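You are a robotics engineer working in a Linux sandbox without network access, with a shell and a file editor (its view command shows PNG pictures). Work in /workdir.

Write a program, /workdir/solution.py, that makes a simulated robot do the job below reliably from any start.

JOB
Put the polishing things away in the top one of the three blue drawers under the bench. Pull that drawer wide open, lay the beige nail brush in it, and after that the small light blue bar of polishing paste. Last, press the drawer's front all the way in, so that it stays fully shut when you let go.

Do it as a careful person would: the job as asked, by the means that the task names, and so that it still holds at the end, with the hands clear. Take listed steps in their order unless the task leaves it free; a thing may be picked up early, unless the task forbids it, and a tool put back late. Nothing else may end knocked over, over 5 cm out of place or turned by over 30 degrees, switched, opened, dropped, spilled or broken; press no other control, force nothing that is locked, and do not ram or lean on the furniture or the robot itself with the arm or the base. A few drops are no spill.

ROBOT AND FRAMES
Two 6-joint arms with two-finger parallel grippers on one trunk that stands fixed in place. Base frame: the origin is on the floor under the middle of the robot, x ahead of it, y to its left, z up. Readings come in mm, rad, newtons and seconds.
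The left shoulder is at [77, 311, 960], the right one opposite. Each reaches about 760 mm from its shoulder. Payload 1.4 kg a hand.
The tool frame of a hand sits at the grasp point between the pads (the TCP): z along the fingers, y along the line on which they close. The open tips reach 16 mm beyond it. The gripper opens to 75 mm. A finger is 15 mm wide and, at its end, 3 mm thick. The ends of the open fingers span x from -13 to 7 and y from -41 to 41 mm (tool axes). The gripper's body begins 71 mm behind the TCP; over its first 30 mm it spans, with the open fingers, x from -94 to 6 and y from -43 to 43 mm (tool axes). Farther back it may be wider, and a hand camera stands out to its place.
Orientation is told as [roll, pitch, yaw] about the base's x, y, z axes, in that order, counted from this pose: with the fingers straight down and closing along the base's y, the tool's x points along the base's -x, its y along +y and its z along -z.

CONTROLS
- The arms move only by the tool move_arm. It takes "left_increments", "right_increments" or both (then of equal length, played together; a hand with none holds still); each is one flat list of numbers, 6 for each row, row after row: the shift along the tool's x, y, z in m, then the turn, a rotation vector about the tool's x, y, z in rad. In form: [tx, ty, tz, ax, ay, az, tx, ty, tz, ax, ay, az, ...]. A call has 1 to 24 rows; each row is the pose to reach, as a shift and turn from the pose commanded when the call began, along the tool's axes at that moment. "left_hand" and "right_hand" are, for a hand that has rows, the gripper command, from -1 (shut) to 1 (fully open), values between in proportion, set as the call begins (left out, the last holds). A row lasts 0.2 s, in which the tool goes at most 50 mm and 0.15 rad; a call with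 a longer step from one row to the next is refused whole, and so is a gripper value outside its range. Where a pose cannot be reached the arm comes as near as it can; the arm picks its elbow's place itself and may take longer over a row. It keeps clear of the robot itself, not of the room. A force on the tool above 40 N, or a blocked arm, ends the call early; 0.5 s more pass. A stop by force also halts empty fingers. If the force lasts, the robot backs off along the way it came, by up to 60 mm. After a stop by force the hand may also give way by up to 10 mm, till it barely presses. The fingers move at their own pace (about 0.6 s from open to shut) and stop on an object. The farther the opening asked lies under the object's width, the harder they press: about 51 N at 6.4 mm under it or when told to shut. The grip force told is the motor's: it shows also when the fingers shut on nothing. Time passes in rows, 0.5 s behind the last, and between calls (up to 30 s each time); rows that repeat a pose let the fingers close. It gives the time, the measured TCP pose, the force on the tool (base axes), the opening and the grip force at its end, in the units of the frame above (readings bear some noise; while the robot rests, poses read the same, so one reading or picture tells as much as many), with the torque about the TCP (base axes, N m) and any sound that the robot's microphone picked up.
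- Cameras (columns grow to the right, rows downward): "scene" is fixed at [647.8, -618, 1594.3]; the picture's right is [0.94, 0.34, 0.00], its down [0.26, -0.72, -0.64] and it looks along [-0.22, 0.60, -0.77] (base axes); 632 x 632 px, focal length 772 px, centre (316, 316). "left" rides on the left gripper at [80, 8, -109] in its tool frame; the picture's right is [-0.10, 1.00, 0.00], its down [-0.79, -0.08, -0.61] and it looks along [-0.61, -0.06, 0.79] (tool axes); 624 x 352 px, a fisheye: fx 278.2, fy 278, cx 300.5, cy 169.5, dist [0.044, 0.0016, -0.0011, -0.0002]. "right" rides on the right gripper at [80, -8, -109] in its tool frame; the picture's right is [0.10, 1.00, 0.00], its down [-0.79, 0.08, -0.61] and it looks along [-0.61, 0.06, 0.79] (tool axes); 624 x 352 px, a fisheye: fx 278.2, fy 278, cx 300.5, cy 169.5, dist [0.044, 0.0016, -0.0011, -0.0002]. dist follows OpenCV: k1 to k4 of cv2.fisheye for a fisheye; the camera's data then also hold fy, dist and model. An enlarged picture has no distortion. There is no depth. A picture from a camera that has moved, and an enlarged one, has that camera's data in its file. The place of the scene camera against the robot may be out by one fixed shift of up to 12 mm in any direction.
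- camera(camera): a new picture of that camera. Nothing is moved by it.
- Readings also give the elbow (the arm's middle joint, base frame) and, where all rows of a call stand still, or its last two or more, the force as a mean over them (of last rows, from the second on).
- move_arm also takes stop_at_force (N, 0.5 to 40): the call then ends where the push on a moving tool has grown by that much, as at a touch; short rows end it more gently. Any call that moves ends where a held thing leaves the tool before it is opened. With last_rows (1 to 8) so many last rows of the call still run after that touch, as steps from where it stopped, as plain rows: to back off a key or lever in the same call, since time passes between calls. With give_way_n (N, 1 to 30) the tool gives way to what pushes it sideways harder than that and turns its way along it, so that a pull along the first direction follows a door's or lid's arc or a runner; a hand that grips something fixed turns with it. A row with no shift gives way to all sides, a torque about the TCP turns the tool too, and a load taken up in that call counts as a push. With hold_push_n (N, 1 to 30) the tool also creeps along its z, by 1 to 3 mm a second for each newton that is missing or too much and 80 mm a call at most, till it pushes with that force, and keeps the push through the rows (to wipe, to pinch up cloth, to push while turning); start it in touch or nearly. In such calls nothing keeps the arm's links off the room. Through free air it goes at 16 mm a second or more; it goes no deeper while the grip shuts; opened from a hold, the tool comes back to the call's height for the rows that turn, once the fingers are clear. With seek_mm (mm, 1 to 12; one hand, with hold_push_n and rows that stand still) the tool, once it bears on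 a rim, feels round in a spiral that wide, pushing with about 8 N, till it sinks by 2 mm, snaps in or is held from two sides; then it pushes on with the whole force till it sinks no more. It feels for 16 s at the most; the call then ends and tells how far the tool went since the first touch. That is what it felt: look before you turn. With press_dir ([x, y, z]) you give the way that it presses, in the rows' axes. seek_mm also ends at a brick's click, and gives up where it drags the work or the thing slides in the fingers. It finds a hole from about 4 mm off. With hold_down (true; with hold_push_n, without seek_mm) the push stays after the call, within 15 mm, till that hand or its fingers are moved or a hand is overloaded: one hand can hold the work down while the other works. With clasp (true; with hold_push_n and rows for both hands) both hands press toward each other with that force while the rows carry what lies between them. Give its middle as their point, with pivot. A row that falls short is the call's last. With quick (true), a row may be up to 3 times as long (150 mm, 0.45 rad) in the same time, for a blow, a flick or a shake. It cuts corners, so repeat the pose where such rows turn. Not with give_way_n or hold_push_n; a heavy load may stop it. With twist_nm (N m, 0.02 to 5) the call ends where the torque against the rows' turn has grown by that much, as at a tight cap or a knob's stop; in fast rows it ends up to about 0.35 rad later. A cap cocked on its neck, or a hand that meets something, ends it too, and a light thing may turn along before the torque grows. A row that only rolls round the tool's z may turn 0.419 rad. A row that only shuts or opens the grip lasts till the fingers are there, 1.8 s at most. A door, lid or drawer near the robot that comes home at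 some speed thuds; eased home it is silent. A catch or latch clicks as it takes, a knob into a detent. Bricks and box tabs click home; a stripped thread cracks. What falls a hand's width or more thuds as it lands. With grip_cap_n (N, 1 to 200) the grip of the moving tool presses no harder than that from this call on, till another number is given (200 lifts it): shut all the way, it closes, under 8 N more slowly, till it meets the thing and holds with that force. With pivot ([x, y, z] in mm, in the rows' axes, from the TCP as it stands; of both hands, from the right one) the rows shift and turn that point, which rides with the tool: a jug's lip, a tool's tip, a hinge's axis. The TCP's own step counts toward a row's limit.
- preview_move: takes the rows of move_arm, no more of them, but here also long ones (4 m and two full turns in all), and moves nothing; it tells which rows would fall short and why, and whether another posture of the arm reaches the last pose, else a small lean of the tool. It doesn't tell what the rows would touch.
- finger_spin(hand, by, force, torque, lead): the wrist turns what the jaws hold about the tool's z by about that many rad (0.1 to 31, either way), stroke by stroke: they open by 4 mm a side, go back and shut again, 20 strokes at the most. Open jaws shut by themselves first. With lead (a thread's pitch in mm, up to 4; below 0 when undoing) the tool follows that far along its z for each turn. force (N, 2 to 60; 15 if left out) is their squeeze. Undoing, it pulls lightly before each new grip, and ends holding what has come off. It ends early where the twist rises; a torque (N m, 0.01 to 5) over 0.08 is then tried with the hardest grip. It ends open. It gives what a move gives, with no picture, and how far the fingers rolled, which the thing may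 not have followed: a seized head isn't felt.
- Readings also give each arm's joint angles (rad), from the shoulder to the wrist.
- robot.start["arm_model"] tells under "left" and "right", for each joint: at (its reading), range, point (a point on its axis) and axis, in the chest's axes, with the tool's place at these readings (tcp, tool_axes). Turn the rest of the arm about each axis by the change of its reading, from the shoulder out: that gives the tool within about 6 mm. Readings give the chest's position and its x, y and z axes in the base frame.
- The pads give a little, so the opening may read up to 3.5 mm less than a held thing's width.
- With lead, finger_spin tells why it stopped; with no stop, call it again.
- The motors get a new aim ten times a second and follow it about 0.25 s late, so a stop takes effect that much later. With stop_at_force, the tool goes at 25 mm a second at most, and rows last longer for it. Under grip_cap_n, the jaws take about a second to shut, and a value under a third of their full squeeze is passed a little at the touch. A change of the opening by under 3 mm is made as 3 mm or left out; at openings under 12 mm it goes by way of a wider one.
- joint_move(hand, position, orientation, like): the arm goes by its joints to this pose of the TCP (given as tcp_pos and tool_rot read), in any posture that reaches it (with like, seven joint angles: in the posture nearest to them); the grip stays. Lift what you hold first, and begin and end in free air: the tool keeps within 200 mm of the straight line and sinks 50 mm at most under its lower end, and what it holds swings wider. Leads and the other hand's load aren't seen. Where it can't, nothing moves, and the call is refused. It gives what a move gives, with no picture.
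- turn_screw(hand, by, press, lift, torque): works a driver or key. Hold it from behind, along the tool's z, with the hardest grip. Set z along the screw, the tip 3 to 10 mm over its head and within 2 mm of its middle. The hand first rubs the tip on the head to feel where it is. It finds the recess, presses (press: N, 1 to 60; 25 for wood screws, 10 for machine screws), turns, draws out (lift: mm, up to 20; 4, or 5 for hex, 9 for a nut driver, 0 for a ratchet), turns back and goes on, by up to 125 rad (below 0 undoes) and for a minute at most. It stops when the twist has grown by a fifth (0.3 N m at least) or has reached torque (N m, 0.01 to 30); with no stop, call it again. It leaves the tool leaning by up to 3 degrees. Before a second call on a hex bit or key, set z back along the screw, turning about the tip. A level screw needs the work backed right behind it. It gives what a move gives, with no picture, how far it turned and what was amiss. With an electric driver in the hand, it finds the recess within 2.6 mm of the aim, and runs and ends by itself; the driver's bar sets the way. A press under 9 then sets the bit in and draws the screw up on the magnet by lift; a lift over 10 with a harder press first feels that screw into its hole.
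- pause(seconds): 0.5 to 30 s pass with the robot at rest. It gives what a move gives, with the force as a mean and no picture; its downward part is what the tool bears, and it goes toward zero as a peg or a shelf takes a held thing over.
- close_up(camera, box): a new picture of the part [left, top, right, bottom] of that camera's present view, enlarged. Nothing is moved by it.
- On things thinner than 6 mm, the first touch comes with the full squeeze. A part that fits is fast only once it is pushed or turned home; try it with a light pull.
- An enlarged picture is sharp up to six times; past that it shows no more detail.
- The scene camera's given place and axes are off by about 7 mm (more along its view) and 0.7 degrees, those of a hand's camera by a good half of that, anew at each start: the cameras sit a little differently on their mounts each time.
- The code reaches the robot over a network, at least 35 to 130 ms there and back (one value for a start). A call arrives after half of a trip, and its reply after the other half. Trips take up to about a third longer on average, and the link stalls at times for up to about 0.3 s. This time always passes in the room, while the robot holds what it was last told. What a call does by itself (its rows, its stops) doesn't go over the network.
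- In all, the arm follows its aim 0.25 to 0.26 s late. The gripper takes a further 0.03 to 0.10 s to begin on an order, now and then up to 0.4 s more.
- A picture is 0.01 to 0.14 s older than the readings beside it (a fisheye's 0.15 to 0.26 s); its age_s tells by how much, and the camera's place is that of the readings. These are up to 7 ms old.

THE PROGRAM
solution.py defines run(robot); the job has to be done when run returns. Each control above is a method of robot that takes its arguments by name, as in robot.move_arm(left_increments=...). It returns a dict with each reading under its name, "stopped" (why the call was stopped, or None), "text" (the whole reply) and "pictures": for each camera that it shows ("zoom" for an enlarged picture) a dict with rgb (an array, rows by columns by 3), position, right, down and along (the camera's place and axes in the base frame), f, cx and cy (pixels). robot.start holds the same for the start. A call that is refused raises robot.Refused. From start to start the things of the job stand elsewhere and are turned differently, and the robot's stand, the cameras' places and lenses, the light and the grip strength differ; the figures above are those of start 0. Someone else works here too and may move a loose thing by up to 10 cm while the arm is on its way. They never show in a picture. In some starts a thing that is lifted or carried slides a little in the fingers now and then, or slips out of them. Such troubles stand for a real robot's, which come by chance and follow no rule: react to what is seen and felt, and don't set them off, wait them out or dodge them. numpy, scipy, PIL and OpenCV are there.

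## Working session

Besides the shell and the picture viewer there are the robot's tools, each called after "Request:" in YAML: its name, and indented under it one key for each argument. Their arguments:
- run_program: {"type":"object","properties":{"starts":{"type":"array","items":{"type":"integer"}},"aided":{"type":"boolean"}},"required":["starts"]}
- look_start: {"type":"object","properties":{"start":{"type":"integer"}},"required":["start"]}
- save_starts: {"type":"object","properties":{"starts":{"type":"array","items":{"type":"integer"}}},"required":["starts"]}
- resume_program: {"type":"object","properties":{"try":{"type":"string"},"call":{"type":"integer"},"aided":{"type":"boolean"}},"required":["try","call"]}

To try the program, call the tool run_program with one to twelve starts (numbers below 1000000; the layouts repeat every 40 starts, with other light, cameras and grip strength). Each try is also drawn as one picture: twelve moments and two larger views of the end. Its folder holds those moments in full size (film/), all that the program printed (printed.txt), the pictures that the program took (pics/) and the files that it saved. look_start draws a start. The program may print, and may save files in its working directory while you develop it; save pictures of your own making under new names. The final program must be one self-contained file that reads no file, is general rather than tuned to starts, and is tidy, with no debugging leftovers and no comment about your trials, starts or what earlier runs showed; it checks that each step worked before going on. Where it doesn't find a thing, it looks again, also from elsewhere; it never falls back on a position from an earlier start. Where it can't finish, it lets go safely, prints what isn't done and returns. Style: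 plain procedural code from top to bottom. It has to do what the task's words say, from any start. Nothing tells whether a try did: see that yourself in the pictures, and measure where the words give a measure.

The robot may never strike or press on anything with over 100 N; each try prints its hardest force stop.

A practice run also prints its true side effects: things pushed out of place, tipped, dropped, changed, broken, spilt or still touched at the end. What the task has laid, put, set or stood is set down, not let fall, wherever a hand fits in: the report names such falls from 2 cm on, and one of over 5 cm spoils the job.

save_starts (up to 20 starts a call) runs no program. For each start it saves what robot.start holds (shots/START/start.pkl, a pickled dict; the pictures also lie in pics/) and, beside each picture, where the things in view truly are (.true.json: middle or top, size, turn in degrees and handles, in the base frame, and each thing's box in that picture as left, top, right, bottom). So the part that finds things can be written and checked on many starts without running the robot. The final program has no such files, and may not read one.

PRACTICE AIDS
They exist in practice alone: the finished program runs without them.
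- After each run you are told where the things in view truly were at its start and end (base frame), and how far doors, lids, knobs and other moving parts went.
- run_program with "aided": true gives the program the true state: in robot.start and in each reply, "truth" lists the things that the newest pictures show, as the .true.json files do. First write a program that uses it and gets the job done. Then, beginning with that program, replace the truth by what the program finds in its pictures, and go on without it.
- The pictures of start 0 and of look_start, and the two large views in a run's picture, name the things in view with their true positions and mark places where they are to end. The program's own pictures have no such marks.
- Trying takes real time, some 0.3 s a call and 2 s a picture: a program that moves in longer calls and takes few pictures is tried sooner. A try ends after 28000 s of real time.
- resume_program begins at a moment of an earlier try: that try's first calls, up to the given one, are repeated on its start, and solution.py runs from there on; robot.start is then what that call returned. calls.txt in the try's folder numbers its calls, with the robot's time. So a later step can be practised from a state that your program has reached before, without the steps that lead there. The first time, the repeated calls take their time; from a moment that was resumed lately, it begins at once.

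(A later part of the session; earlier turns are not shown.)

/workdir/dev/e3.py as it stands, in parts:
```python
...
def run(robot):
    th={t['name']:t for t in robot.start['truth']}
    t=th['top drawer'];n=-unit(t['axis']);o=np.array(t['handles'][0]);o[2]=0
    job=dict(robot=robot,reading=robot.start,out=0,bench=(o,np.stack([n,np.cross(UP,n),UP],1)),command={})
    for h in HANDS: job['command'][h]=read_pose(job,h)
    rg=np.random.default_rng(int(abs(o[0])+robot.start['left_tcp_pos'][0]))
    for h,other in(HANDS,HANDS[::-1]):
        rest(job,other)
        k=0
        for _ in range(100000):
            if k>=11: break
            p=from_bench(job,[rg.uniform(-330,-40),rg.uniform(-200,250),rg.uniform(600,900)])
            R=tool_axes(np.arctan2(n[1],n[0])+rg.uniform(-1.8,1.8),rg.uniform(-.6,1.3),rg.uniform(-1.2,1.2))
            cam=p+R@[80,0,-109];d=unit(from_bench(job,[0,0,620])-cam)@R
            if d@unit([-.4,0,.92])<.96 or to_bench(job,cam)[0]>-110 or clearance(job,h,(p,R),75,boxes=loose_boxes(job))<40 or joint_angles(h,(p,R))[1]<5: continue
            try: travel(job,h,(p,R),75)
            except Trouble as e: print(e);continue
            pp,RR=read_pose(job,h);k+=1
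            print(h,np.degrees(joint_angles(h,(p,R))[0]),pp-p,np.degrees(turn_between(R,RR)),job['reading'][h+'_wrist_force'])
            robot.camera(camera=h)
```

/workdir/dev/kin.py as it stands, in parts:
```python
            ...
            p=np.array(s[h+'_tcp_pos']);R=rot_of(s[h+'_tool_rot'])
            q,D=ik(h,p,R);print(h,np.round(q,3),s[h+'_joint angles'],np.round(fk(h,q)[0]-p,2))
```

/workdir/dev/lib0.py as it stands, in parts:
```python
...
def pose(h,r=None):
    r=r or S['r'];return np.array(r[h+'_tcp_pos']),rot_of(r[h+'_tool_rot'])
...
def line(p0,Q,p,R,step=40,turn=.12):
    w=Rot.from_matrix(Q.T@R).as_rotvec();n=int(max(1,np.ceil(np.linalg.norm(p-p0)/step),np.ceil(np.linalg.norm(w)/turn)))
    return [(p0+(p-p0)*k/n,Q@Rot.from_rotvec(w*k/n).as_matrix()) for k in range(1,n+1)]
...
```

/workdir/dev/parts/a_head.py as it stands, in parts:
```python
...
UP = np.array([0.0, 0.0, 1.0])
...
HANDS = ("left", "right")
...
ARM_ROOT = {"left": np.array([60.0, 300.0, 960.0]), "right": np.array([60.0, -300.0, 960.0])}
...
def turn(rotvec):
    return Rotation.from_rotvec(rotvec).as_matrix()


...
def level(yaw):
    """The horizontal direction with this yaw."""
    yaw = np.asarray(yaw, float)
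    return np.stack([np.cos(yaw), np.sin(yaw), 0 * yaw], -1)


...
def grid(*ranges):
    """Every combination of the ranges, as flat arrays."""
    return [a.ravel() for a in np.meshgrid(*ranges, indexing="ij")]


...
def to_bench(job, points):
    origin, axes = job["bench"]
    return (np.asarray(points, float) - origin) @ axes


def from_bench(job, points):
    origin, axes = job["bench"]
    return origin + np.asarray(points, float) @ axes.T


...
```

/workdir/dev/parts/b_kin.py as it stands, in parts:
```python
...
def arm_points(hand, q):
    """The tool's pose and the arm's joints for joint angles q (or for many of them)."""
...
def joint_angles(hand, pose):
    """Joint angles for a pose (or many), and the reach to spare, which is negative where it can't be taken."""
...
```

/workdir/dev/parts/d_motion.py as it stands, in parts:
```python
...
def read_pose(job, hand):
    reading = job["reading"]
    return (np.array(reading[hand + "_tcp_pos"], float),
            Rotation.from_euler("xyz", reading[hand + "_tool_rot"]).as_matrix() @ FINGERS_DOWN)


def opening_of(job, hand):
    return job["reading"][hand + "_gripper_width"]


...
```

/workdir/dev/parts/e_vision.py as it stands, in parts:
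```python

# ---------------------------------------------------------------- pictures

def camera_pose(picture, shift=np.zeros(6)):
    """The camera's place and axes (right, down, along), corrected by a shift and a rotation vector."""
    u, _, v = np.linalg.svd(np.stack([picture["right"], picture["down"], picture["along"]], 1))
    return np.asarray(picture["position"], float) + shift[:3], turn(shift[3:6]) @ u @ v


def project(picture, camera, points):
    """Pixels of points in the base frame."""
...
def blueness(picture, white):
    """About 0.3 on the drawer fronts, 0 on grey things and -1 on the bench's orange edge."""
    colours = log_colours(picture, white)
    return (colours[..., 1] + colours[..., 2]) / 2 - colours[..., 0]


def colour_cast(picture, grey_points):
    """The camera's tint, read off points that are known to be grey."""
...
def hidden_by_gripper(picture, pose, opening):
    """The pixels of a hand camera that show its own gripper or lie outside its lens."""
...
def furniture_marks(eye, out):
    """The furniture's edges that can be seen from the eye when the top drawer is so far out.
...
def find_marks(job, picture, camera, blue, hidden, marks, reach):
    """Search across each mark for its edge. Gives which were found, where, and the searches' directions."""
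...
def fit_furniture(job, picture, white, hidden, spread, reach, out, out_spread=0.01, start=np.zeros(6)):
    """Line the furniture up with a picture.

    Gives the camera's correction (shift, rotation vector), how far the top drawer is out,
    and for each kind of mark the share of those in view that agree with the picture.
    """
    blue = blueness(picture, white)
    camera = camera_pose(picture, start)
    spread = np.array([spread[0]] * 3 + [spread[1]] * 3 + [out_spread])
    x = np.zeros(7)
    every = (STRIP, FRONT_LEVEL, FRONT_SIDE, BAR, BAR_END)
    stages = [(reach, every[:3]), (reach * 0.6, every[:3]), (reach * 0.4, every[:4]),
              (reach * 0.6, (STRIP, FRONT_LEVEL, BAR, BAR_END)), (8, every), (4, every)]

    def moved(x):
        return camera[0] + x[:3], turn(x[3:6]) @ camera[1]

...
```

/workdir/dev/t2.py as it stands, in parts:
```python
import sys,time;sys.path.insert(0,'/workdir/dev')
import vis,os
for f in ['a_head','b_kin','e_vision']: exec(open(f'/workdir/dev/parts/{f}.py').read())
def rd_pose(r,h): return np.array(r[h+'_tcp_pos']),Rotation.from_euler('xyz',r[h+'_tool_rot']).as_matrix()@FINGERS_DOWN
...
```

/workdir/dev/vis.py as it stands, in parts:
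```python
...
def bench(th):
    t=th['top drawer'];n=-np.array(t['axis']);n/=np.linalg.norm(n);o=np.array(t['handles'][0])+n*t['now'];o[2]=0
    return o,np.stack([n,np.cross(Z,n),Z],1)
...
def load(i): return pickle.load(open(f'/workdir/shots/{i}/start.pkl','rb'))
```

View /workdir/pics/m1.png

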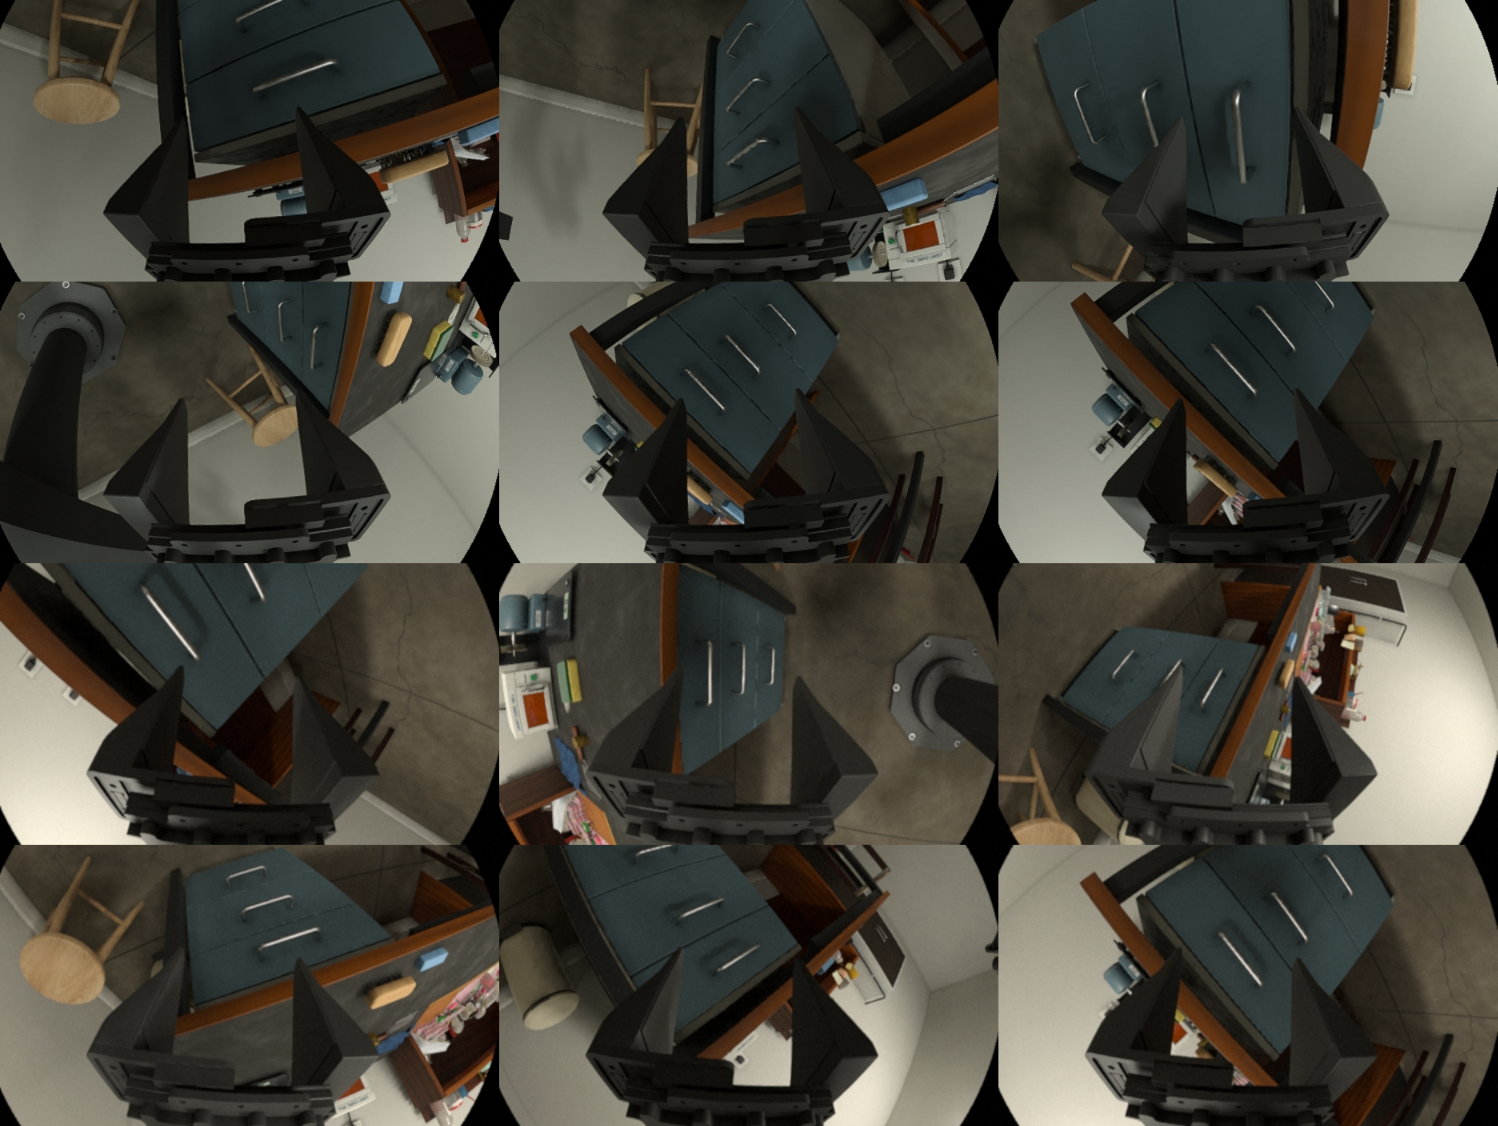

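```bash
cd /workdir; python3 - <<'EOF'
import re
s=open('dev/parts/e_vision.py').read()
s=s.replace("spread = np.array([spread[0]] * 3 + [spread[1]] * 3 + [out_spread])","spread = np.r_[spread, out_spread]")
open('dev/parts/e_vision.py','w').write(s)
EOF
cat > dev/t3.py <<'EOF'
import sys,time,pickle;sys.path.insert(0,'/workdir/dev')
import vis,os
for f in ['a_head','b_kin','c_clear','d_motion','e_vision']: exec(open(f'/workdir/dev/parts/{f}.py').read())
np.set_printoptions(precision=1,suppress=True,linewidth=200)
data=[];ims=[]
for st in [2,3,15,17,9,42]:
    log,notes=pickle.load(open(f'runs/005_start{st}/log.pkl','rb'))
    th={t['name']:t for t in log[0]['truth']}
    job={'bench':vis.bench(th)}
    for k,e in enumerate(log):
        if 'left_tcp_pos' in e: job['reading']=e
        if e['call']!='camera': continue
        h=e['args']['camera'];pic=e['pictures'][h];pose=read_pose(job,h)
        body=np.stack(grid([-8,-4,0],[-42,42],np.linspace(-40,-10,8)),1)
        body=np.r_[body,np.stack(grid([0],np.linspace(-35,35,15),[-75,-80]),1)]
        white=colour_cast(pic,pose[0]+body@pose[1].T)
        hid=hidden_by_gripper(pic,pose,opening_of(job,h))
        t=time.time()
        sh,out,shares=fit_furniture(job,pic,white,hid,[15]*3+[.05]*3,40,0)
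        print(st,h[0],k,np.round(white*100),sh[:3],np.degrees(sh[3:]),np.round(np.array(shares)*10),round(time.time()-t,1))
        data.append(dict(st=st,h=h,k=k,pose=pose,sh=sh,shares=shares,q=np.array(job['reading'][h+'_joint angles']),cam=camera_pose(pic),force=job['reading'][h+'_wrist_force'],bench=job['bench'],white=white))
        im=np.clip(pic['rgb']*1.6,0,255).astype(np.uint8).copy();cam=camera_pose(pic,sh)
        m=furniture_marks(to_bench(job,cam[0]),0)
        for p in project(pic,cam,from_bench(job,m[0])): cv2.circle(im,(int(p[0]),int(p[1])),1,(255,255,0),-1)
        cv2.putText(im,f'{st} {k}',(5,20),0,.7,(255,0,255),2)
        ims.append(im)
pickle.dump((data,ims),open('dev/cal2.pkl','wb'))
EOF
python3 dev/t3.py
```

```text
2 l 3 [  6.   4. -10.] [ 5.6 10.4  0.8] [ 4.1  0.3 -4.2] [ 9. 10.  9.  9. 10.] 0.1
2 l 5 [  6.   4. -10.] [ 4.3 -7.   2. ] [ 2.5 -0.6 -3.6] [ 9.  9.  4. 10.  9.] 0.1
2 l 7 [ 2.  4. -5.] [ 7.1 -4.8 10.4] [ 6.1  1.4 -1.4] [10. 10. 10. 10.  9.] 0.1
2 l 9 [  5.   4. -10.] [  4.  -18.4  11.9] [ 3.6 -1.4 -3.5] [10. 10.  4. 10.  8.] 0.1
2 l 11 [  6.   4. -10.] [-12.1   5.9 -13.5] [ 3.7 -1.8 -4.7] [ 9.  9. 10. 10. 10.] 0.1
2 l 13 [  6.   4. -11.] [ -9.4  10.1 -12.7] [ 4.5 -1.  -4.5] [10. 10. 10. 10. 10.] 0.1
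2 l 15 [  4.   5. -10.] [ 6.5  7.3 -9.3] [ 2.8 -3.4 -4. ] [ 8.  9.  8. 10.  8.] 0.1
2 l 17 [ 4.  4. -9.] [ 5.5 -0.1  5.2] [ 4.  -2.9  0.1] [ 4. 10.  6. 10.  7.] 0.1
2 l 19 [ 4.  3. -6.] [  7.4 -12.3  12.1] [ 5.  -1.3 -2.2] [ 9. 10.  6. 10. 10.] 0.1
2 l 21 [ 4.  4. -9.] [  5.7 -12.9   0. ] [ 1.8 -2.  -3.7] [ 8. 10.  5. 10.  6.] 0.1
2 l 23 [ 5.  4. -9.] [ -7.5   1.  -12.3] [ 4.3 -1.9 -4. ] [10.  9. 10. 10.  9.] 0.1
2 r 26 [  9.   3. -12.] [-5.2  3.6  1.8] [ 0.9 -0.4 -1.1] [ 8.  9. 10. 10. 10.] 0.1
2 r 28 [  8.   3. -11.] [-9.9 -0.9  0.6] [ 1.1 -1.6 -0.3] [10.  9. 10. 10.  8.] 0.1
2 r 30 [ 5.  3. -8.] [-5.  -1.8 -2.5] [-0.4 -1.5 -0.4] [ 9.  9. 10. 10.  5.] 0.1
2 r 32 [ 6.  3. -9.] [-1.2  2.2  1.4] [ 0.4 -1.5 -1.3] [ 9. 10. 11. 10.  6.] 0.1
2 r 34 [  7.   3. -10.] [-6.4  4.4 -0.8] [ 0.3 -1.  -1.3] [ 6. 10. 10.  9.  6.] 0.1
2 r 36 [  9.   3. -12.] [-6.4  5.3 -5.4] [ 1.3 -1.8 -1. ] [ 8.  9. 10. 10.  9.] 0.1
2 r 38 [  9.   3. -12.] [-1.   1.   2.9] [ 0.6 -0.9 -0.6] [ 8. 10.  9. 10.  9.] 0.1
2 r 40 [ 7.  3. -9.] [-5.6  6.7 -1.7] [ 0.8 -1.9 -1.3] [ 9. 10. 10. 10.  8.] 0.1
2 r 42 [  7.   3. -11.] [-6.8 -4.2 -2.6] [ 1.5 -1.5  0.3] [10. 10. 10. 10.  9.] 0.1
2 r 44 [  9.   3. -12.] [-7.5  3.9  2.8] [ 0.9 -1.5 -0.5] [ 9. 10. 10. 10.  3.] 0.1
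2 r 46 [ 7.  3. -9.] [-3.   1.1  0.9] [ 0.2 -1.4 -0.6] [ 9. 10.  9. 10. 10.] 0.1
3 l 3 [ 0.  0. -1.] [-10.4  -0.7   6.7] [ 0.4  0.6 -3.4] [10. 10.  8. 10.  7.] 0.1
3 l 5 [ 3.  0. -4.] [-4.5 -4.4 10.9] [ 2.6  1.4 -1.1] [ 9. 10.  4. 10.  8.] 0.1
3 l 7 [ 4.  1. -5.] [-4.   3.7  6.1] [ 2.4 -0.6 -1.9] [ 8. 10.  6. 10. 10.] 0.1
3 l 9 [ 2.  1. -3.] [-2.7 -1.7  8.6] [ 1.7  0.6 -2.1] [ 9. 10.  5. 10.  9.] 0.1
3 l 11 [ 3.  0. -3.] [-6.6  5.6 10.3] [ 2.6 -0.  -1.2] [ 4. 10.  3. 10.  7.] 0.1
3 l 13 [ 3.  0. -3.] [-1.1 -4.2 10.9] [ 2.9 -0.1 -2.3] [ 6.  3.  3. 10.  5.] 0.1
3 l 15 [-1.  0.  0.] [-12.2  -5.4  -1. ] [ 3.1 -2.5 -1.5] [ 8. 10.  6. 10.  8.] 0.1
3 l 17 [ 3.  1. -4.] [-0.3 -6.1 12.1] [ 1.8  0.6 -1.3] [ 9. 10.  3. 10. 10.] 0.1
3 l 19 [-1.  0.  1.] [-13.4  -0.4   4.5] [ 0.5 -1.7 -3.8] [ 9. 10.  6. 10.  6.] 0.1
3 l 21 [ 2.  1. -4.] [-5.3  1.5 10.5] [ 3.1  0.5 -0. ] [ 3.  9.  5. 10. 10.] 0.1
3 l 23 [-1.  0.  0.] [-9.9 -9.  -2.5] [ 2.9 -2.3 -2. ] [ 9. 10.  6. 10.  3.] 0.1
3 r 26 [ 2.  1. -3.] [  7.1 -14.6   5.3] [-0.5 -0.4  2.8] [ 8. 10.  8. 10. 11.] 0.1
3 r 28 [ 0.  1. -3.] [-12.2   3.9   7.3] [-0.7 -1.6 -0.9] [ 7.  7. 10. 10. 12.] 0.1
3 r 30 [ 2.  1. -3.] [ -0.9 -12.4  -2.4] [-1.5 -0.6  2. ] [10.  9.  3. 10.  4.] 0.1
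3 r 32 [ 1.  2. -3.] [-5.9  9.3 10.7] [-1.1 -1.6  0.5] [ 9.  9. 10. 10. 10.] 0.1
3 r 34 [-0.  2. -2.] [0.3 3.1 4.3] [-0.5 -0.9  0.6] [10. 10.  6. 10.  9.] 0.1
3 r 36 [-0.  1. -1.] [-9.2  6.4  7.9] [-0.8 -1.   0. ] [ 8.  8.  9. 10.  8.] 0.1
3 r 38 [-2.  1.  1.] [-0.5 -2.6 -1.9] [-0.  -1.9  0.7] [ 9. 10.  6. 10.  9.] 0.1
3 r 40 [-2.  1.  2.] [-0.4 -2.1 -1.3] [-0.  -1.9  0.8] [10. 10.  9. 10.  9.] 0.1
3 r 42 [ 1.  1. -3.] [-1.9 10.5  7.9] [-0.6 -0.6  0.8] [10. 10. 10. 10.  9.] 0.1
3 r 44 [-1.  2. -1.] [2.8 4.9 6.8] [-0.1 -0.4  1.2] [ 9. 10. 10. 10.  5.] 0.1
3 r 46 [-2.  1.  1.] [-2.7 -8.8 -4.8] [-0.1 -2.2  0.3] [ 9.  8.  3. 10.  9.] 0.1
15 l 3 [ 6.  2. -8.] [-0.8  9.9  3.3] [ 3.5 -1.3 -2.6] [10. 10.  9. 10.  8.] 0.1
15 l 5 [ 5.  2. -8.] [-10.    3.5   3. ] [ 2.1 -0.4 -3.7] [ 9. 10. 10. 10.  9.] 0.1
15 l 7 [ 4.  2. -6.] [-6.7 -9.4 -1.7] [ 3.1 -1.4 -0.9] [10. 10.  7. 10.  8.] 0.1
15 l 10 [ 5.  2. -6.] [0.2 4.7 6.6] [ 4.4 -0.3 -1.2] [ 6. 10.  4. 10. 10.] 0.1
15 l 12 [ 4.  2. -6.] [-6.3  4.1 -5.8] [ 3.7 -2.  -2.2] [ 9. 10. 10. 10.  9.] 0.1
15 l 14 [ 4.  2. -6.] [-1.1  0.8  8. ] [ 4.3  0.4 -1. ] [ 9. 10.  7. 10.  9.] 0.1
15 l 16 [ 5.  2. -7.] [-4.9 -0.2  1.5] [ 2.6 -1.4 -2.8] [ 9. 10.  6. 10.  8.] 0.1
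15 l 18 [ 7.  2. -9.] [-4.9 11.  -0.6] [ 3.5 -0.6 -3.1] [ 9. 10.  9.  8. 10.] 0.1
15 l 20 [  7.   2. -10.] [-10.5   1.1   0.4] [ 2.1 -0.7 -3.7] [ 9. 10. 10. 10.  9.] 0.1
15 l 22 [ 6.  2. -8.] [-10.8   2.1   4.5] [ 2.2  0.2 -3.1] [10. 10. 10. 10. 10.] 0.1
15 l 24 [ 4.  2. -6.] [-1.5 -6.1  2.4] [ 1.5 -1.  -2.1] [ 8. 10.  5. 10.  7.] 0.1
15 r 27 [ 5.  2. -7.] [-16.3  -4.4   1.7] [1.4 0.2 0.2] [ 9. 10. 10.  9.  8.] 0.1
15 r 29 [  7.   2. -10.] [-3.2 -4.4  7.2] [ 0.2 -1.9  1.2] [ 9. 10. 10.  9.  6.] 0.1
15 r 31 [ 6.  2. -8.] [-2.5 -7.2  5.7] [1.6 0.  1.6] [ 8.  8. 10. 10.  4.] 0.1
15 r 33 [ 7.  2. -9.] [-10.    0.4   3.8] [ 0.4 -0.4  0.9] [ 7. 10. 10.  9. 10.] 0.1
15 r 35 [ 5.  2. -7.] [-9.1 -4.3  3.8] [ 1.4 -0.1  0.3] [10. 10. 10. 10.  9.] 0.1
15 r 37 [  7.   3. -10.] [-2.6 -4.5  5.3] [-1.2 -1.1  1.1] [ 0.  9. 10. 10.  8.] 0.1
15 r 39 [ 5.  2. -7.] [-4.4 -8.2  1.6] [-0.2 -0.5  1.6] [ 3.  9. 10. 10. 10.] 0.1
15 r 41 [ 7.  2. -9.] [-5.9 -1.9  3.8] [-0.8 -1.   1.2] [10.  8. 10. 10.  8.] 0.1
15 r 43 [ 5.  2. -7.] [-14.    1.6   5.1] [ 0.4 -0.5  1.9] [ 8. 10.  9. 10. 10.] 0.1
15 r 45 [  6.   3. -10.] [-9.8  6.8 -7.6] [ 1.1  0.8 -2. ] [ 6.  9.  9. 10.  5.] 0.1
15 r 47 [ 4.  2. -5.] [-13.8  -3.5  -2.8] [ 0.1 -3.6  0.4] [ 6.  8.  9. 10.  9.] 0.1
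17 l 3 [ 14.   3. -16.] [23.  -1.7 -2.5] [ 2.9  0.7 -0.6] [7. 6. 6. 7. 5.] 0.1
17 l 5 [ 11.   2. -14.] [ 12.5  11.5 -14.5] [ 3.5  1.1 -1.3] [10. 10.  7.  9.  7.] 0.1
17 l 7 [ 13.   3. -16.] [18.5  4.7 -1.4] [ 3.1 -0.6 -0. ] [10. 10.  6. 10.  5.] 0.1
17 l 9 [ 13.   2. -15.] [10.9 -4.   0.9] [ 3.3  0.  -1. ] [9. 5. 4. 7. 2.] 0.1
17 l 11 [ 15.   2. -17.] [17.1 -4.7  5.6] [ 3.8  1.5 -1. ] [ 9. 10.  6.  9.  1.] 0.1
17 l 13 [ 14.   2. -16.] [14.8  2.2  1.9] [ 3.5 -0.  -0.3] [10. 10.  7. 10. 10.] 0.1
17 l 15 [ 13.   2. -15.] [  4.6  13.4 -14.6] [ 3.5  0.8 -1.7] [ 9.  9. 10. 10.  8.] 0.1
17 l 17 [ 15.   2. -18.] [-0.4 13.3 -3. ] [ 2.2  0.6 -1.9] [ 9. 10. 10. 10.  5.] 0.1
17 l 19 [ 14.   2. -16.] [20.5 -1.1 -5.5] [ 4.1 -0.4  0.6] [ 9. 10.  8. 10.  6.] 0.1
17 l 21 [ 15.   2. -18.] [18.5  8.3  2.7] [3.9 0.6 0.4] [ 9. 10.  8. 10.  9.] 0.1
17 l 23 [ 12.   2. -15.] [  4.3   9.3 -11.9] [ 2.8  0.1 -2.5] [ 8.  7.  8. 10.  5.] 0.1
17 r 26 [ 7.  1. -9.] [ 2. -2.  0.] [-3.5  0.3  1.4] [ 6. 10. 10. 10. 10.] 0.1
17 r 28 [ 6.  3. -8.] [ 6.9 -2.6 -2. ] [-4.9  1.3  0.1] [ 8. 10. 10. 10. 10.] 0.1
17 r 30 [ 4.  1. -5.] [ 7.3  4.  -2.9] [-2.6 -0.   0.8] [ 9. 10. 10. 10.  9.] 0.1
17 r 32 [ 4.  1. -6.] [ 8.6 -1.  -7.8] [-3.2  0.2  1.9] [10. 10.  5. 10.  7.] 0.1
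17 r 34 [  7.   3. -10.] [-1.   3.9 -8.2] [-1.9  1.8  1.6] [10. 10. 10. 10.  9.] 0.1
17 r 36 [  7.   3. -10.] [ 2.7 -0.7 -2.9] [-3.8  1.   0.4] [ 7. 10. 10. 10. 10.] 0.1
17 r 38 [  8.   3. -11.] [ 14.4 -11.7  -1.5] [-6.   0.4  1.4] [ 8.  7. 10. 10.  6.] 0.1
17 r 40 [  8.   2. -11.] [ 0.8  6.5 -5.4] [-3.5  0.8  0.1] [ 8. 10. 10. 10. 10.] 0.1
17 r 42 [ 7.  2. -9.] [-5.   9.1 -2.1] [-0.9  0.7  0.9] [ 6.  2. 10. 10. 10.] 0.1
17 r 44 [  7.   2. -11.] [-3.   0.4 -0.9] [-1.5 -0.   1. ] [ 6.  8. 10. 10. 11.] 0.1
17 r 46 [  9.   2. -11.] [ 5.2  1.4 -8.4] [-4.   0.2  0.9] [ 3. 10. 10. 10. 10.] 0.1
9 l 3 [ 5.  2. -8.] [ 5.3 10.2 -7.3] [3.7 1.5 1.8] [ 9.  9. 10. 10. 11.] 0.1
9 l 5 [  9.   2. -11.] [ 9.7 10.4 -8.9] [2.8 2.7 2. ] [ 9. 10. 10. 10. 10.] 0.1
9 l 7 [ 7.  2. -9.] [-0.1 -2.6  1.9] [2.4 3.  3.1] [ 9. 10.  8.  9. 10.] 0.1
9 l 9 [ 4.  2. -5.] [11.3 -5.3 -3. ] [3.1 4.  2.7] [ 9. 10.  6. 10.  8.] 0.1
9 l 11 [ 5.  2. -6.] [ 7.  -0.3 -3.2] [1.2 4.2 1.9] [ 9. 10.  8. 10.  9.] 0.1
9 l 13 [  8.   2. -10.] [ 2.1  5.1 -8.8] [0.3 4.3 2. ] [ 3. 10.  1. 10.  7.] 0.1
9 l 15 [ 6.  2. -9.] [10.2  8.4 -8.3] [2.9 2.6 1.7] [ 7. 10. 10. 10. 10.] 0.1
9 l 17 [ 7.  2. -9.] [ 2.9 -3.2  2.7] [3.3 2.2 3.7] [10. 10.  5. 10. 10.] 0.1
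9 l 19 [ 7.  2. -9.] [  8.1   8.5 -14.1] [3.3 1.3 2. ] [ 9. 10. 10. 10. 10.] 0.1
9 l 21 [ 6.  1. -7.] [  2.1 -12.3   6.3] [2.7 4.5 2.7] [ 9. 10.  6. 10.  6.] 0.1
9 l 23 [ 5.  2. -7.] [9.  3.  1.3] [2.7 0.8 2.2] [ 9. 10.  4. 10.  9.] 0.1
9 r 26 [-2.  3. -1.] [12.9  5.3  0.5] [-1.2  1.9 -0.5] [ 6.  9. 10. 10.  5.] 0.1
9 r 28 [ 0.  3. -3.] [5.1 3.8 2. ] [-1.9  0.8  0.2] [10. 10. 10. 10. 10.] 0.1
9 r 30 [ 2.  3. -4.] [2.7 4.1 1.3] [-3.1  1.2 -0.6] [11. 10. 10. 10.  9.] 0.1
9 r 32 [ 1.  4. -5.] [5.6 5.7 0.9] [-2.9  1.4 -0.1] [ 5.  9. 10. 10. 10.] 0.1
9 r 34 [-1.  3. -1.] [10.8 12.7  6.6] [-0.7  2.2  1. ] [ 6. 10. 10. 10.  8.] 0.1
9 r 36 [ 0.  4. -5.] [ 5.7 10.3  0.8] [ 0.1  2.4 -0.7] [ 7.  2.  9. 10.  7.] 0.1
9 r 38 [-2.  2. -1.] [9.  4.9 1.1] [-0.6  1.5  0.6] [ 7.  8. 10. 10.  7.] 0.1
9 r 40 [ 1.  4. -5.] [ 3.9  1.7 -1.2] [-2.7  1.5 -0.5] [ 7. 10. 10. 10.  5.] 0.1
9 r 42 [-0.  3. -2.] [11.3 -7.7 -7.8] [-3.   1.   0.8] [10. 10.  2. 10.  8.] 0.1
9 r 44 [-1.  3. -3.] [ 6.7  1.3 -1.6] [-2.3 -0.   0.1] [ 9. 10.  6. 10.  7.] 0.1
9 r 46 [ 1.  3. -5.] [3.3 6.7 0.9] [-2.6  1.3  0. ] [10. 10. 10. 10.  9.] 0.1
42 l 3 [ 3.  2. -5.] [-11.9  13.   -6.2] [ 5.8 -0.1 -3.4] [ 8.  5. 10. 10.  6.] 0.1
42 l 5 [ 2.  2. -4.] [-16.   -3.9 -15.5] [ 5.9 -2.4 -2.7] [10. 10. 10. 10. 10.] 0.1
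42 l 8 [ 1.  1. -2.] [-4.3  5.4 12.5] [ 4.7 -1.4 -3.2] [ 9. 10.  2. 10. 10.] 0.1
42 l 10 [ 5.  2. -8.] [-14.9  18.8 -13.3] [ 7.3  1.2 -3.9] [ 5.  8. 10. 10.  7.] 0.1
42 l 12 [ 6.  2. -7.] [-0.3  5.   5.5] [ 3.2 -2.3 -0.3] [ 6.  9.  1. 10.  5.] 0.1
42 l 14 [ 6.  2. -7.] [-1.5 10.9  0.3] [ 4.9 -2.  -0.8] [ 5. 10.  5. 10.  3.] 0.1
42 l 16 [ 4.  2. -5.] [ -8.6  17.2 -10.7] [ 6.5 -1.2 -3.6] [ 8.  8.  9. 10.  9.] 0.1
42 l 18 [ 2.  2. -4.] [-17.    2.6 -17. ] [ 6.5 -0.8 -3.3] [ 7.  7. 10. 10. 10.] 0.1
42 l 20 [ 2.  1. -4.] [ 3.  -2.3 -4.8] [ 0.7 -3.3 -2.5] [ 9. 10.  6. 10.  7.] 0.1
42 l 22 [ 4.  1. -6.] [-0.2 -6.2 16. ] [ 5.  -1.4 -0.8] [ 9. 10.  2. 10. 10.] 0.1
42 l 24 [ 1.  1. -2.] [ 4.7 -4.9 15.4] [ 4.1 -0.3 -3.7] [ 9. 10.  6. 10.  6.] 0.1
42 r 27 [ 3.  1. -4.] [-0.2  0.8 -4.5] [ 1.4 -1.1 -1.3] [10.  9. 10. 10.  9.] 0.1
42 r 29 [ 3.  1. -4.] [-0.8 -8.6 -0. ] [ 1.1 -0.7  0.9] [ 6. 11.  6. 10.  8.] 0.1
42 r 31 [ 3.  1. -5.] [-1.6  9.   1.6] [ 0.7 -0.8 -1.6] [ 5. 10. 10. 10.  8.] 0.1
42 r 33 [ 3.  1. -4.] [-10.4  -2.    6.3] [ 1.3 -1.6 -1.5] [ 6.  7. 10. 10.  9.] 0.1
42 r 35 [ 2.  1. -3.] [-3.   0.4 -1. ] [ 0.5 -0.7 -0.4] [ 8. 10. 10. 10. 10.] 0.1
42 r 38 [-1.  1.  0.] [-0.5 -2.3  3.2] [ 0.5 -0.9 -0.1] [10.  8. 10. 10.  6.] 0.1
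42 r 40 [ 2.  1. -3.] [2.2 3.3 6. ] [ 1.7 -0.3 -0.9] [ 9.  5. 10. 10. 10.] 0.1
42 r 42 [ 3.  1. -4.] [-3.6  2.3 -0.5] [ 0.8 -1.  -1.3] [10. 10. 10. 10. 10.] 0.1
42 r 44 [ 0.  1. -0.] [0.5 2.8 4.2] [-0.4 -0.2 -0.5] [ 7.  4. 10. 10.  7.] 0.1
42 r 46 [ 0.  1. -1.] [-4.3 -2.1  5.4] [ 0.7 -1.  -0.5] [10. 10. 10. 10. 10.] 0.1
42 r 48 [-1.  1.  0.] [-3.1  1.8  1.4] [ 0.6 -0.7 -0.6] [10.  8. 10. 10.  9.] 0.1
```

```bash
cd /workdir; cat > dev/t4.py <<'EOF'
import sys,time,pickle;sys.path.insert(0,'/workdir/dev')
for f in ['a_head','b_kin']: exec(open(f'/workdir/dev/parts/{f}.py').read())
np.set_printoptions(precision=1,suppress=True,linewidth=200)
data,ims=pickle.load(open('dev/cal2.pkl','rb'))
import matplotlib;matplotlib.use('Agg');import matplotlib.pyplot as plt
def axes_of(h,q):
    pose,(sh,el,fo,pi,wr,mo)=arm_points(h,q)
    out=level(q[0]);lat=np.cross(UP,out);tot=q[1]+q[2]+q[3]
    inward=out*np.cos(tot)-UP*np.sin(tot)
    return pose,[ARM_ROOT[h],sh,el,pi,wr,wr],[UP,lat,lat,lat,inward,pose[1][:,2]],(sh,el,fo,pi,wr,mo)
fig,ax=plt.subplots(2,6,figsize=(20,9))
for d in data:
    h=d['h'];pose=d['pose'];q=joint_angles(h,pose)[0]
    W=turn(d['sh'][3:]);tp=(d['cam'][0]+d['sh'][:3]+W@(pose[0]-d['cam'][0]),W@pose[1])
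    d['dq']=np.degrees(joint_angles(h,tp)[0]-q);d['qq']=q;d['tp']=tp
    p,pts,axs,L=axes_of(h,q)
    com=[((L[0]+L[1])/2,1.2,1),((L[1]+L[3])/2,1.0,2),(L[3],.35,2),(L[4],.35,3),(p[0]+p[1]@[-35,0,-110],.8,5)]
    d['tau']=np.array([sum(np.cross(c-pts[j],-UP*m*9.81e-3)@axs[j] for c,m,l in com if l>=j) for j in range(6)])
for r,h in enumerate(HANDS):
    for st in [2,3,15,17,9,42]:
        D=[d for d in data if d['st']==st and d['h']==h]
        print(h,st,np.median([d['dq'] for d in D],0),np.std([d['dq'] for d in D],0),' tcp err',np.mean([d['tp'][0]-d['pose'][0] for d in D],0),np.std([d['tp'][0]-d['pose'][0] for d in D],0))
        for j in range(6): ax[r,j].plot([d['tau'][j] if j else d['qq'][0] for d in D],[d['dq'][j] for d in D],'o',label=str(st))
ax[0,0].legend();plt.tight_layout();plt.savefig('pics/m2.png',dpi=80)
pickle.dump(data,open('dev/cal3.pkl','wb'))
EOF
python3 dev/t4.py
```

```text
Traceback (most recent call last):
  File "/workdir/dev/t4.py", line 5, in <module>
    import matplotlib;matplotlib.use('Agg');import matplotlib.pyplot as plt
    ^^^^^^^^^^^^^^^^^
ModuleNotFoundError: No module named 'matplotlib'
```

```bash
cd /workdir; cat > dev/plot.py <<'EOF'
import numpy as np,cv2
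COL=[(200,0,0),(0,150,0),(0,0,220),(200,150,0),(180,0,180),(0,170,170),(0,0,0),(120,120,120)]
def panel(series,w=280,h=320,title='',line=False):
    im=np.full((h,w,3),255,np.uint8)
    X=np.concatenate([s[0] for s in series]);Y=np.concatenate([s[1] for s in series])
    x0,x1,y0,y1=X.min(),X.max()+1e-9,Y.min(),Y.max()+1e-9
    f=lambda x,y:(int(35+(x-x0)/(x1-x0)*(w-45)),int(h-25-(y-y0)/(y1-y0)*(h-50)))
    if y0<0<y1: cv2.line(im,f(x0,0),f(x1,0),(200,200,200))
    if x0<0<x1: cv2.line(im,f(0,y0),f(0,y1),(200,200,200))
    for k,s in enumerate(series):
        P=[f(x,y) for x,y in zip(*s)]
        for p in P: cv2.circle(im,p,2 if line else 3,COL[k%8],-1)
        if line: cv2.polylines(im,[np.array(P)],False,COL[k%8])
    for t,p in((f'{y1:.1f}',(0,28)),(f'{y0:.1f}',(0,h-25)),(f'{x0:.2f}',(25,h-6)),(f'{x1:.2f}',(w-45,h-6)),(title,(60,14))): cv2.putText(im,t,p,0,.4,(0,0,0))
    cv2.rectangle(im,(0,0),(w-1,h-1),(0,0,0));return im
def save(rows,name): cv2.imwrite(name,np.vstack([np.hstack(r) for r in rows])[...,::-1])
EOF
python3 - <<'EOF'
s=open('/workdir/dev/t4.py').read()
s=s.replace("import matplotlib;matplotlib.use('Agg');import matplotlib.pyplot as plt","import plot").replace("fig,ax=plt.subplots(2,6,figsize=(20,9))","ax=[[[] for j in range(6)] for r in range(2)]")
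s=s.replace("ax[r,j].plot([d['tau'][j] if j else d['qq'][0] for d in D],[d['dq'][j] for d in D],'o',label=str(st))","ax[r][j].append(([d['tau'][j] if j else d['qq'][0] for d in D],[d['dq'][j] for d in D]))")
s=s.replace("ax[0,0].legend();plt.tight_layout();plt.savefig('pics/m2.png',dpi=80)","plot.save([[plot.panel(s,title='j%d'%j) for j,s in enumerate(r)] for r in ax],'pics/m2.png')")
open('/workdir/dev/t4.py','w').write(s)
EOF
python3 dev/t4.py
```

```text
left 2 [-1.   0.7 -1.5  1.8  0.9  5.2] [1.1 0.4 1.4 1.4 1.2 1.6]  tcp err [-0.  -4.1 -2.3] [4.2 6.4 4.3]
left 3 [-0.9 -1.1 -0.3  1.1  1.   2.1] [0.7 1.1 2.3 2.  0.8 1. ]  tcp err [-6.2 -4.1  6.5] [2.5 4.2 1.6]
left 15 [-0.7 -0.6  0.2  1.6  1.4  3. ] [0.7 0.5 0.8 0.8 0.6 1.1]  tcp err [-5.1  1.7  1.3] [2.4 5.2 2.5]
left 17 [ 1.6  3.4 -4.   1.9  1.7  3. ] [1.  1.7 2.6 1.9 0.9 1.1]  tcp err [13.3  7.1 -3.8] [6.2 5.1 5.4]
left 9 [ 0.7  2.1 -2.8  5.   1.4 -0.9] [0.9 1.  2.2 1.3 1.  1.4]  tcp err [  6.9   7.9 -10.4] [3.  7.  4.5]
left 42 [-0.6 -0.4  1.3 -0.1  1.   5.2] [0.8 0.8 1.1 2.  1.3 1.7]  tcp err [-6.3  1.8 -1.8] [5.  5.2 6.6]
right 2 [ 0.5 -1.4  2.3 -2.5 -0.4  1.3] [0.6 0.8 1.  1.4 0.5 1.1]  tcp err [-3.2  1.4  2.5] [2.1 2.3 1.9]
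right 3 [ 0.4 -0.8  1.5 -1.5 -0.2 -0.7] [1.2 0.9 1.7 2.2 1.1 1.7]  tcp err [-1.4  0.9  4.6] [4.9 6.5 3. ]
right 15 [ 0.4 -2.3  3.6 -2.6  0.8 -1.1] [0.7 1.9 2.6 2.1 0.8 1.8]  tcp err [-8.7 -0.8  3.5] [4.1 3.1 4.6]
right 17 [ 0.6  1.5 -2.6  3.3 -1.5 -2.4] [0.9 1.  2.1 2.7 0.8 2. ]  tcp err [ 1.6 -0.3 -9.9] [6.  4.8 3.9]
right 9 [ 0.6  2.2 -3.2  3.2 -1.6  0. ] [1.2 1.2 1.5 1.4 0.8 1.7]  tcp err [ 5.8  2.1 -2.9] [3.2 5.7 2.8]
right 42 [ 0.3 -0.4  0.5 -0.7 -0.5  1.2] [0.6 1.1 2.  1.9 0.6 1.2]  tcp err [-0.7 -0.1  3.5] [2.2 3.  3.1]
```

View /workdir/pics/m2.png

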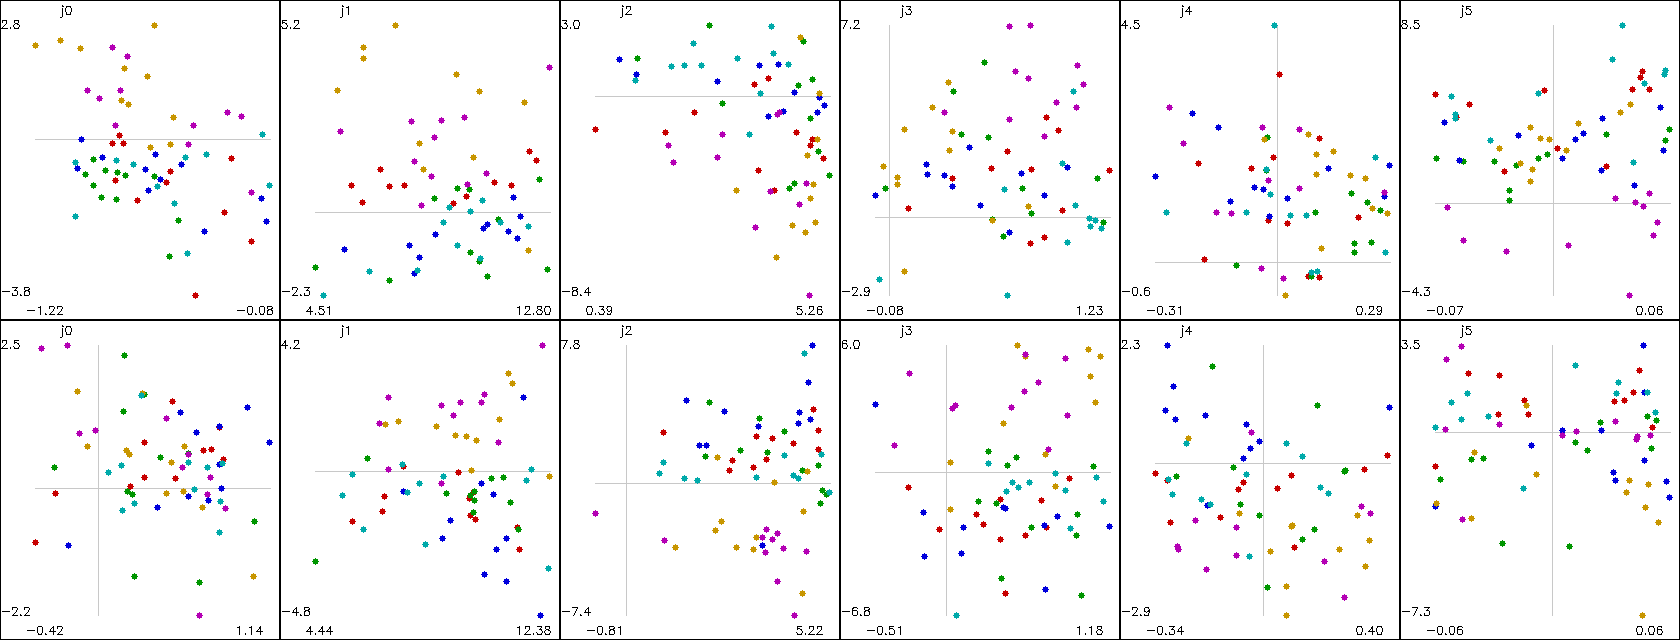

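```bash
cd /workdir; cat > dev/t5.py <<'EOF'
import sys,time,pickle;sys.path.insert(0,'/workdir/dev')
import vis,os
for f in ['a_head','b_kin','c_clear','d_motion','e_vision']: exec(open(f'/workdir/dev/parts/{f}.py').read())
np.set_printoptions(precision=2,suppress=True,linewidth=200)
data=pickle.load(open('dev/cal3.pkl','rb'))
for st in [2,3,15,17,9,42]:
    log,notes=pickle.load(open(f'runs/005_start{st}/log.pkl','rb'))
    print(st,log[0]['chest position'],log[0]['chest axes'])
    for d in data:
        if d['st']!=st: continue
        h=d['h'];pic=log[d['k']]['pictures'][h];job={'bench':d['bench']};cam=camera_pose(pic,d['sh'])
        m=furniture_marks(to_bench(job,cam[0]),0)
        f,px,ac,iv=find_marks(job,pic,cam,blueness(pic,d['white']),hidden_by_gripper(pic,d['pose'],75),m,4)
        res=lambda x:((project(pic,camera_pose(pic,x),from_bench(job,m[0]))-px)*ac).sum(1)
        r=res(d['sh']);ok=f&(np.abs(r)<1.5)
        J=np.stack([(res(d['sh']+1e-5*e)-r)/1e-5 for e in np.eye(6)],1)[ok]
        d['C']=np.linalg.inv(J.T@J/ok.sum()*12/0.7**2+np.diag([1e-3]*3+[100]*3))
        # direction of last motion of each joint
        prev=[e for e in log[:d['k']] if 'left_tcp_pos' in e]
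        d['qprev']=np.array(prev[-2][h+'_joint angles']);d['args']=prev[-1]['args'];d['moment']=prev[-1][h+'_moment']
    print(log[0]['arm_model']['left'] if st in(2,17) else '')
print(np.median([np.sqrt(np.diag(d['C'])) for d in data],0)*[1,1,1,57,57,57])
pickle.dump(data,open('dev/cal4.pkl','wb'))
EOF
python3 dev/t5.py
```

```text
2 [-0.1, -0.0, 960.0] [[1.0, -0.0002, 0.0], [0.0002, 1.0, 0.0], [0.0, 0.0, 1.0]]
{'at': [0.49655, 0.19268, 0.0, 1.65108, 1.29451, 1.57778, 0.4955], 'range': [[-2.58309, 3.01942], [-1.53589, 2.05949], [0.0, 0.0], [0.03491, 3.05433], [-1.53589, 1.53589], [0.03491, 3.10669], [-2.05949, 2.05949]], 'point': [[60.0, 300.0, -40.9], [77.6, 290.5, 0.0], [77.6, 290.5, 0.0], [122.0, 266.4, 259.1], [343.7, 146.3, 250.8], [378.7, 127.4, 177.0], [344.2, 146.3, 141.6]], 'axis': [[0.0, 0.0, -1.0], [0.4763, 0.8793, 0.0], [0.0, 0.0, 0.0], [0.4763, 0.8793, 0.0], [0.4763, 0.8793, 0.0], [0.8793, -0.4763, 0.0034], [-0.0063, -0.0046, 1.0]], 'slides': [False, False, False, False, False, False, False], 'tcp': [301.0, 147.0, 10.3], 'tool_axes': [[-1.0, 0.001, -0.0063], [0.001, 1.0, 0.0046], [0.0063, 0.0046, -1.0]]}
3 [0.0, 0.0, 960.0] [[1.0, 0.0004, 0.0], [-0.0004, 1.0, 0.0], [0.0, 0.0, 1.0]]

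15 [0.2, 0.0, 959.9] [[1.0, -0.0002, 0.0], [0.0002, 1.0, 0.0], [0.0, 0.0, 1.0]]

17 [0.0, 0.2, 960.0] [[1.0, 0.0, 0.0], [0.0, 1.0, 0.0], [0.0, 0.0, 1.0]]
{'at': [0.26145, 0.20403, 0.0, 1.63607, 1.29818, 1.57429, 0.26232], 'range': [[-2.58309, 3.01942], [-1.53589, 2.05949], [0.0, 0.0], [0.03491, 3.05433], [-1.53589, 1.53589], [0.03491, 3.10669], [-2.05949, 2.05949]], 'point': [[60.0, 300.0, -40.9], [79.3, 294.8, 0.0], [79.3, 294.8, 0.0], [131.0, 281.0, 258.5], [374.5, 215.8, 251.2], [412.9, 205.6, 177.3], [374.9, 215.9, 141.9]], 'axis': [[0.0, 0.0, -1.0], [0.2585, 0.966, 0.0], [0.0, 0.0, 0.0], [0.2585, 0.966, 0.0], [0.2585, 0.966, 0.0], [0.966, -0.2585, 0.0034], [-0.0042, -0.0025, 1.0]], 'slides': [False, False, False, False, False, False, False], 'tcp': [331.5, 216.1, 10.7], 'tool_axes': [[-1.0, -0.0009, -0.0042], [-0.0009, 1.0, 0.0025], [0.0042, 0.0025, -1.0]]}
9 [0.0, 0.2, 960.2] [[1.0, -0.0002, 0.0], [0.0002, 1.0, 0.0], [0.0, 0.0, 1.0]]

42 [0.0, -0.2, 960.0] [[1.0, -0.0002, 0.0], [0.0002, 1.0, 0.0], [0.0, 0.0, 1.0]]

[2.91 3.23 1.58 0.23 0.28 0.39]
```

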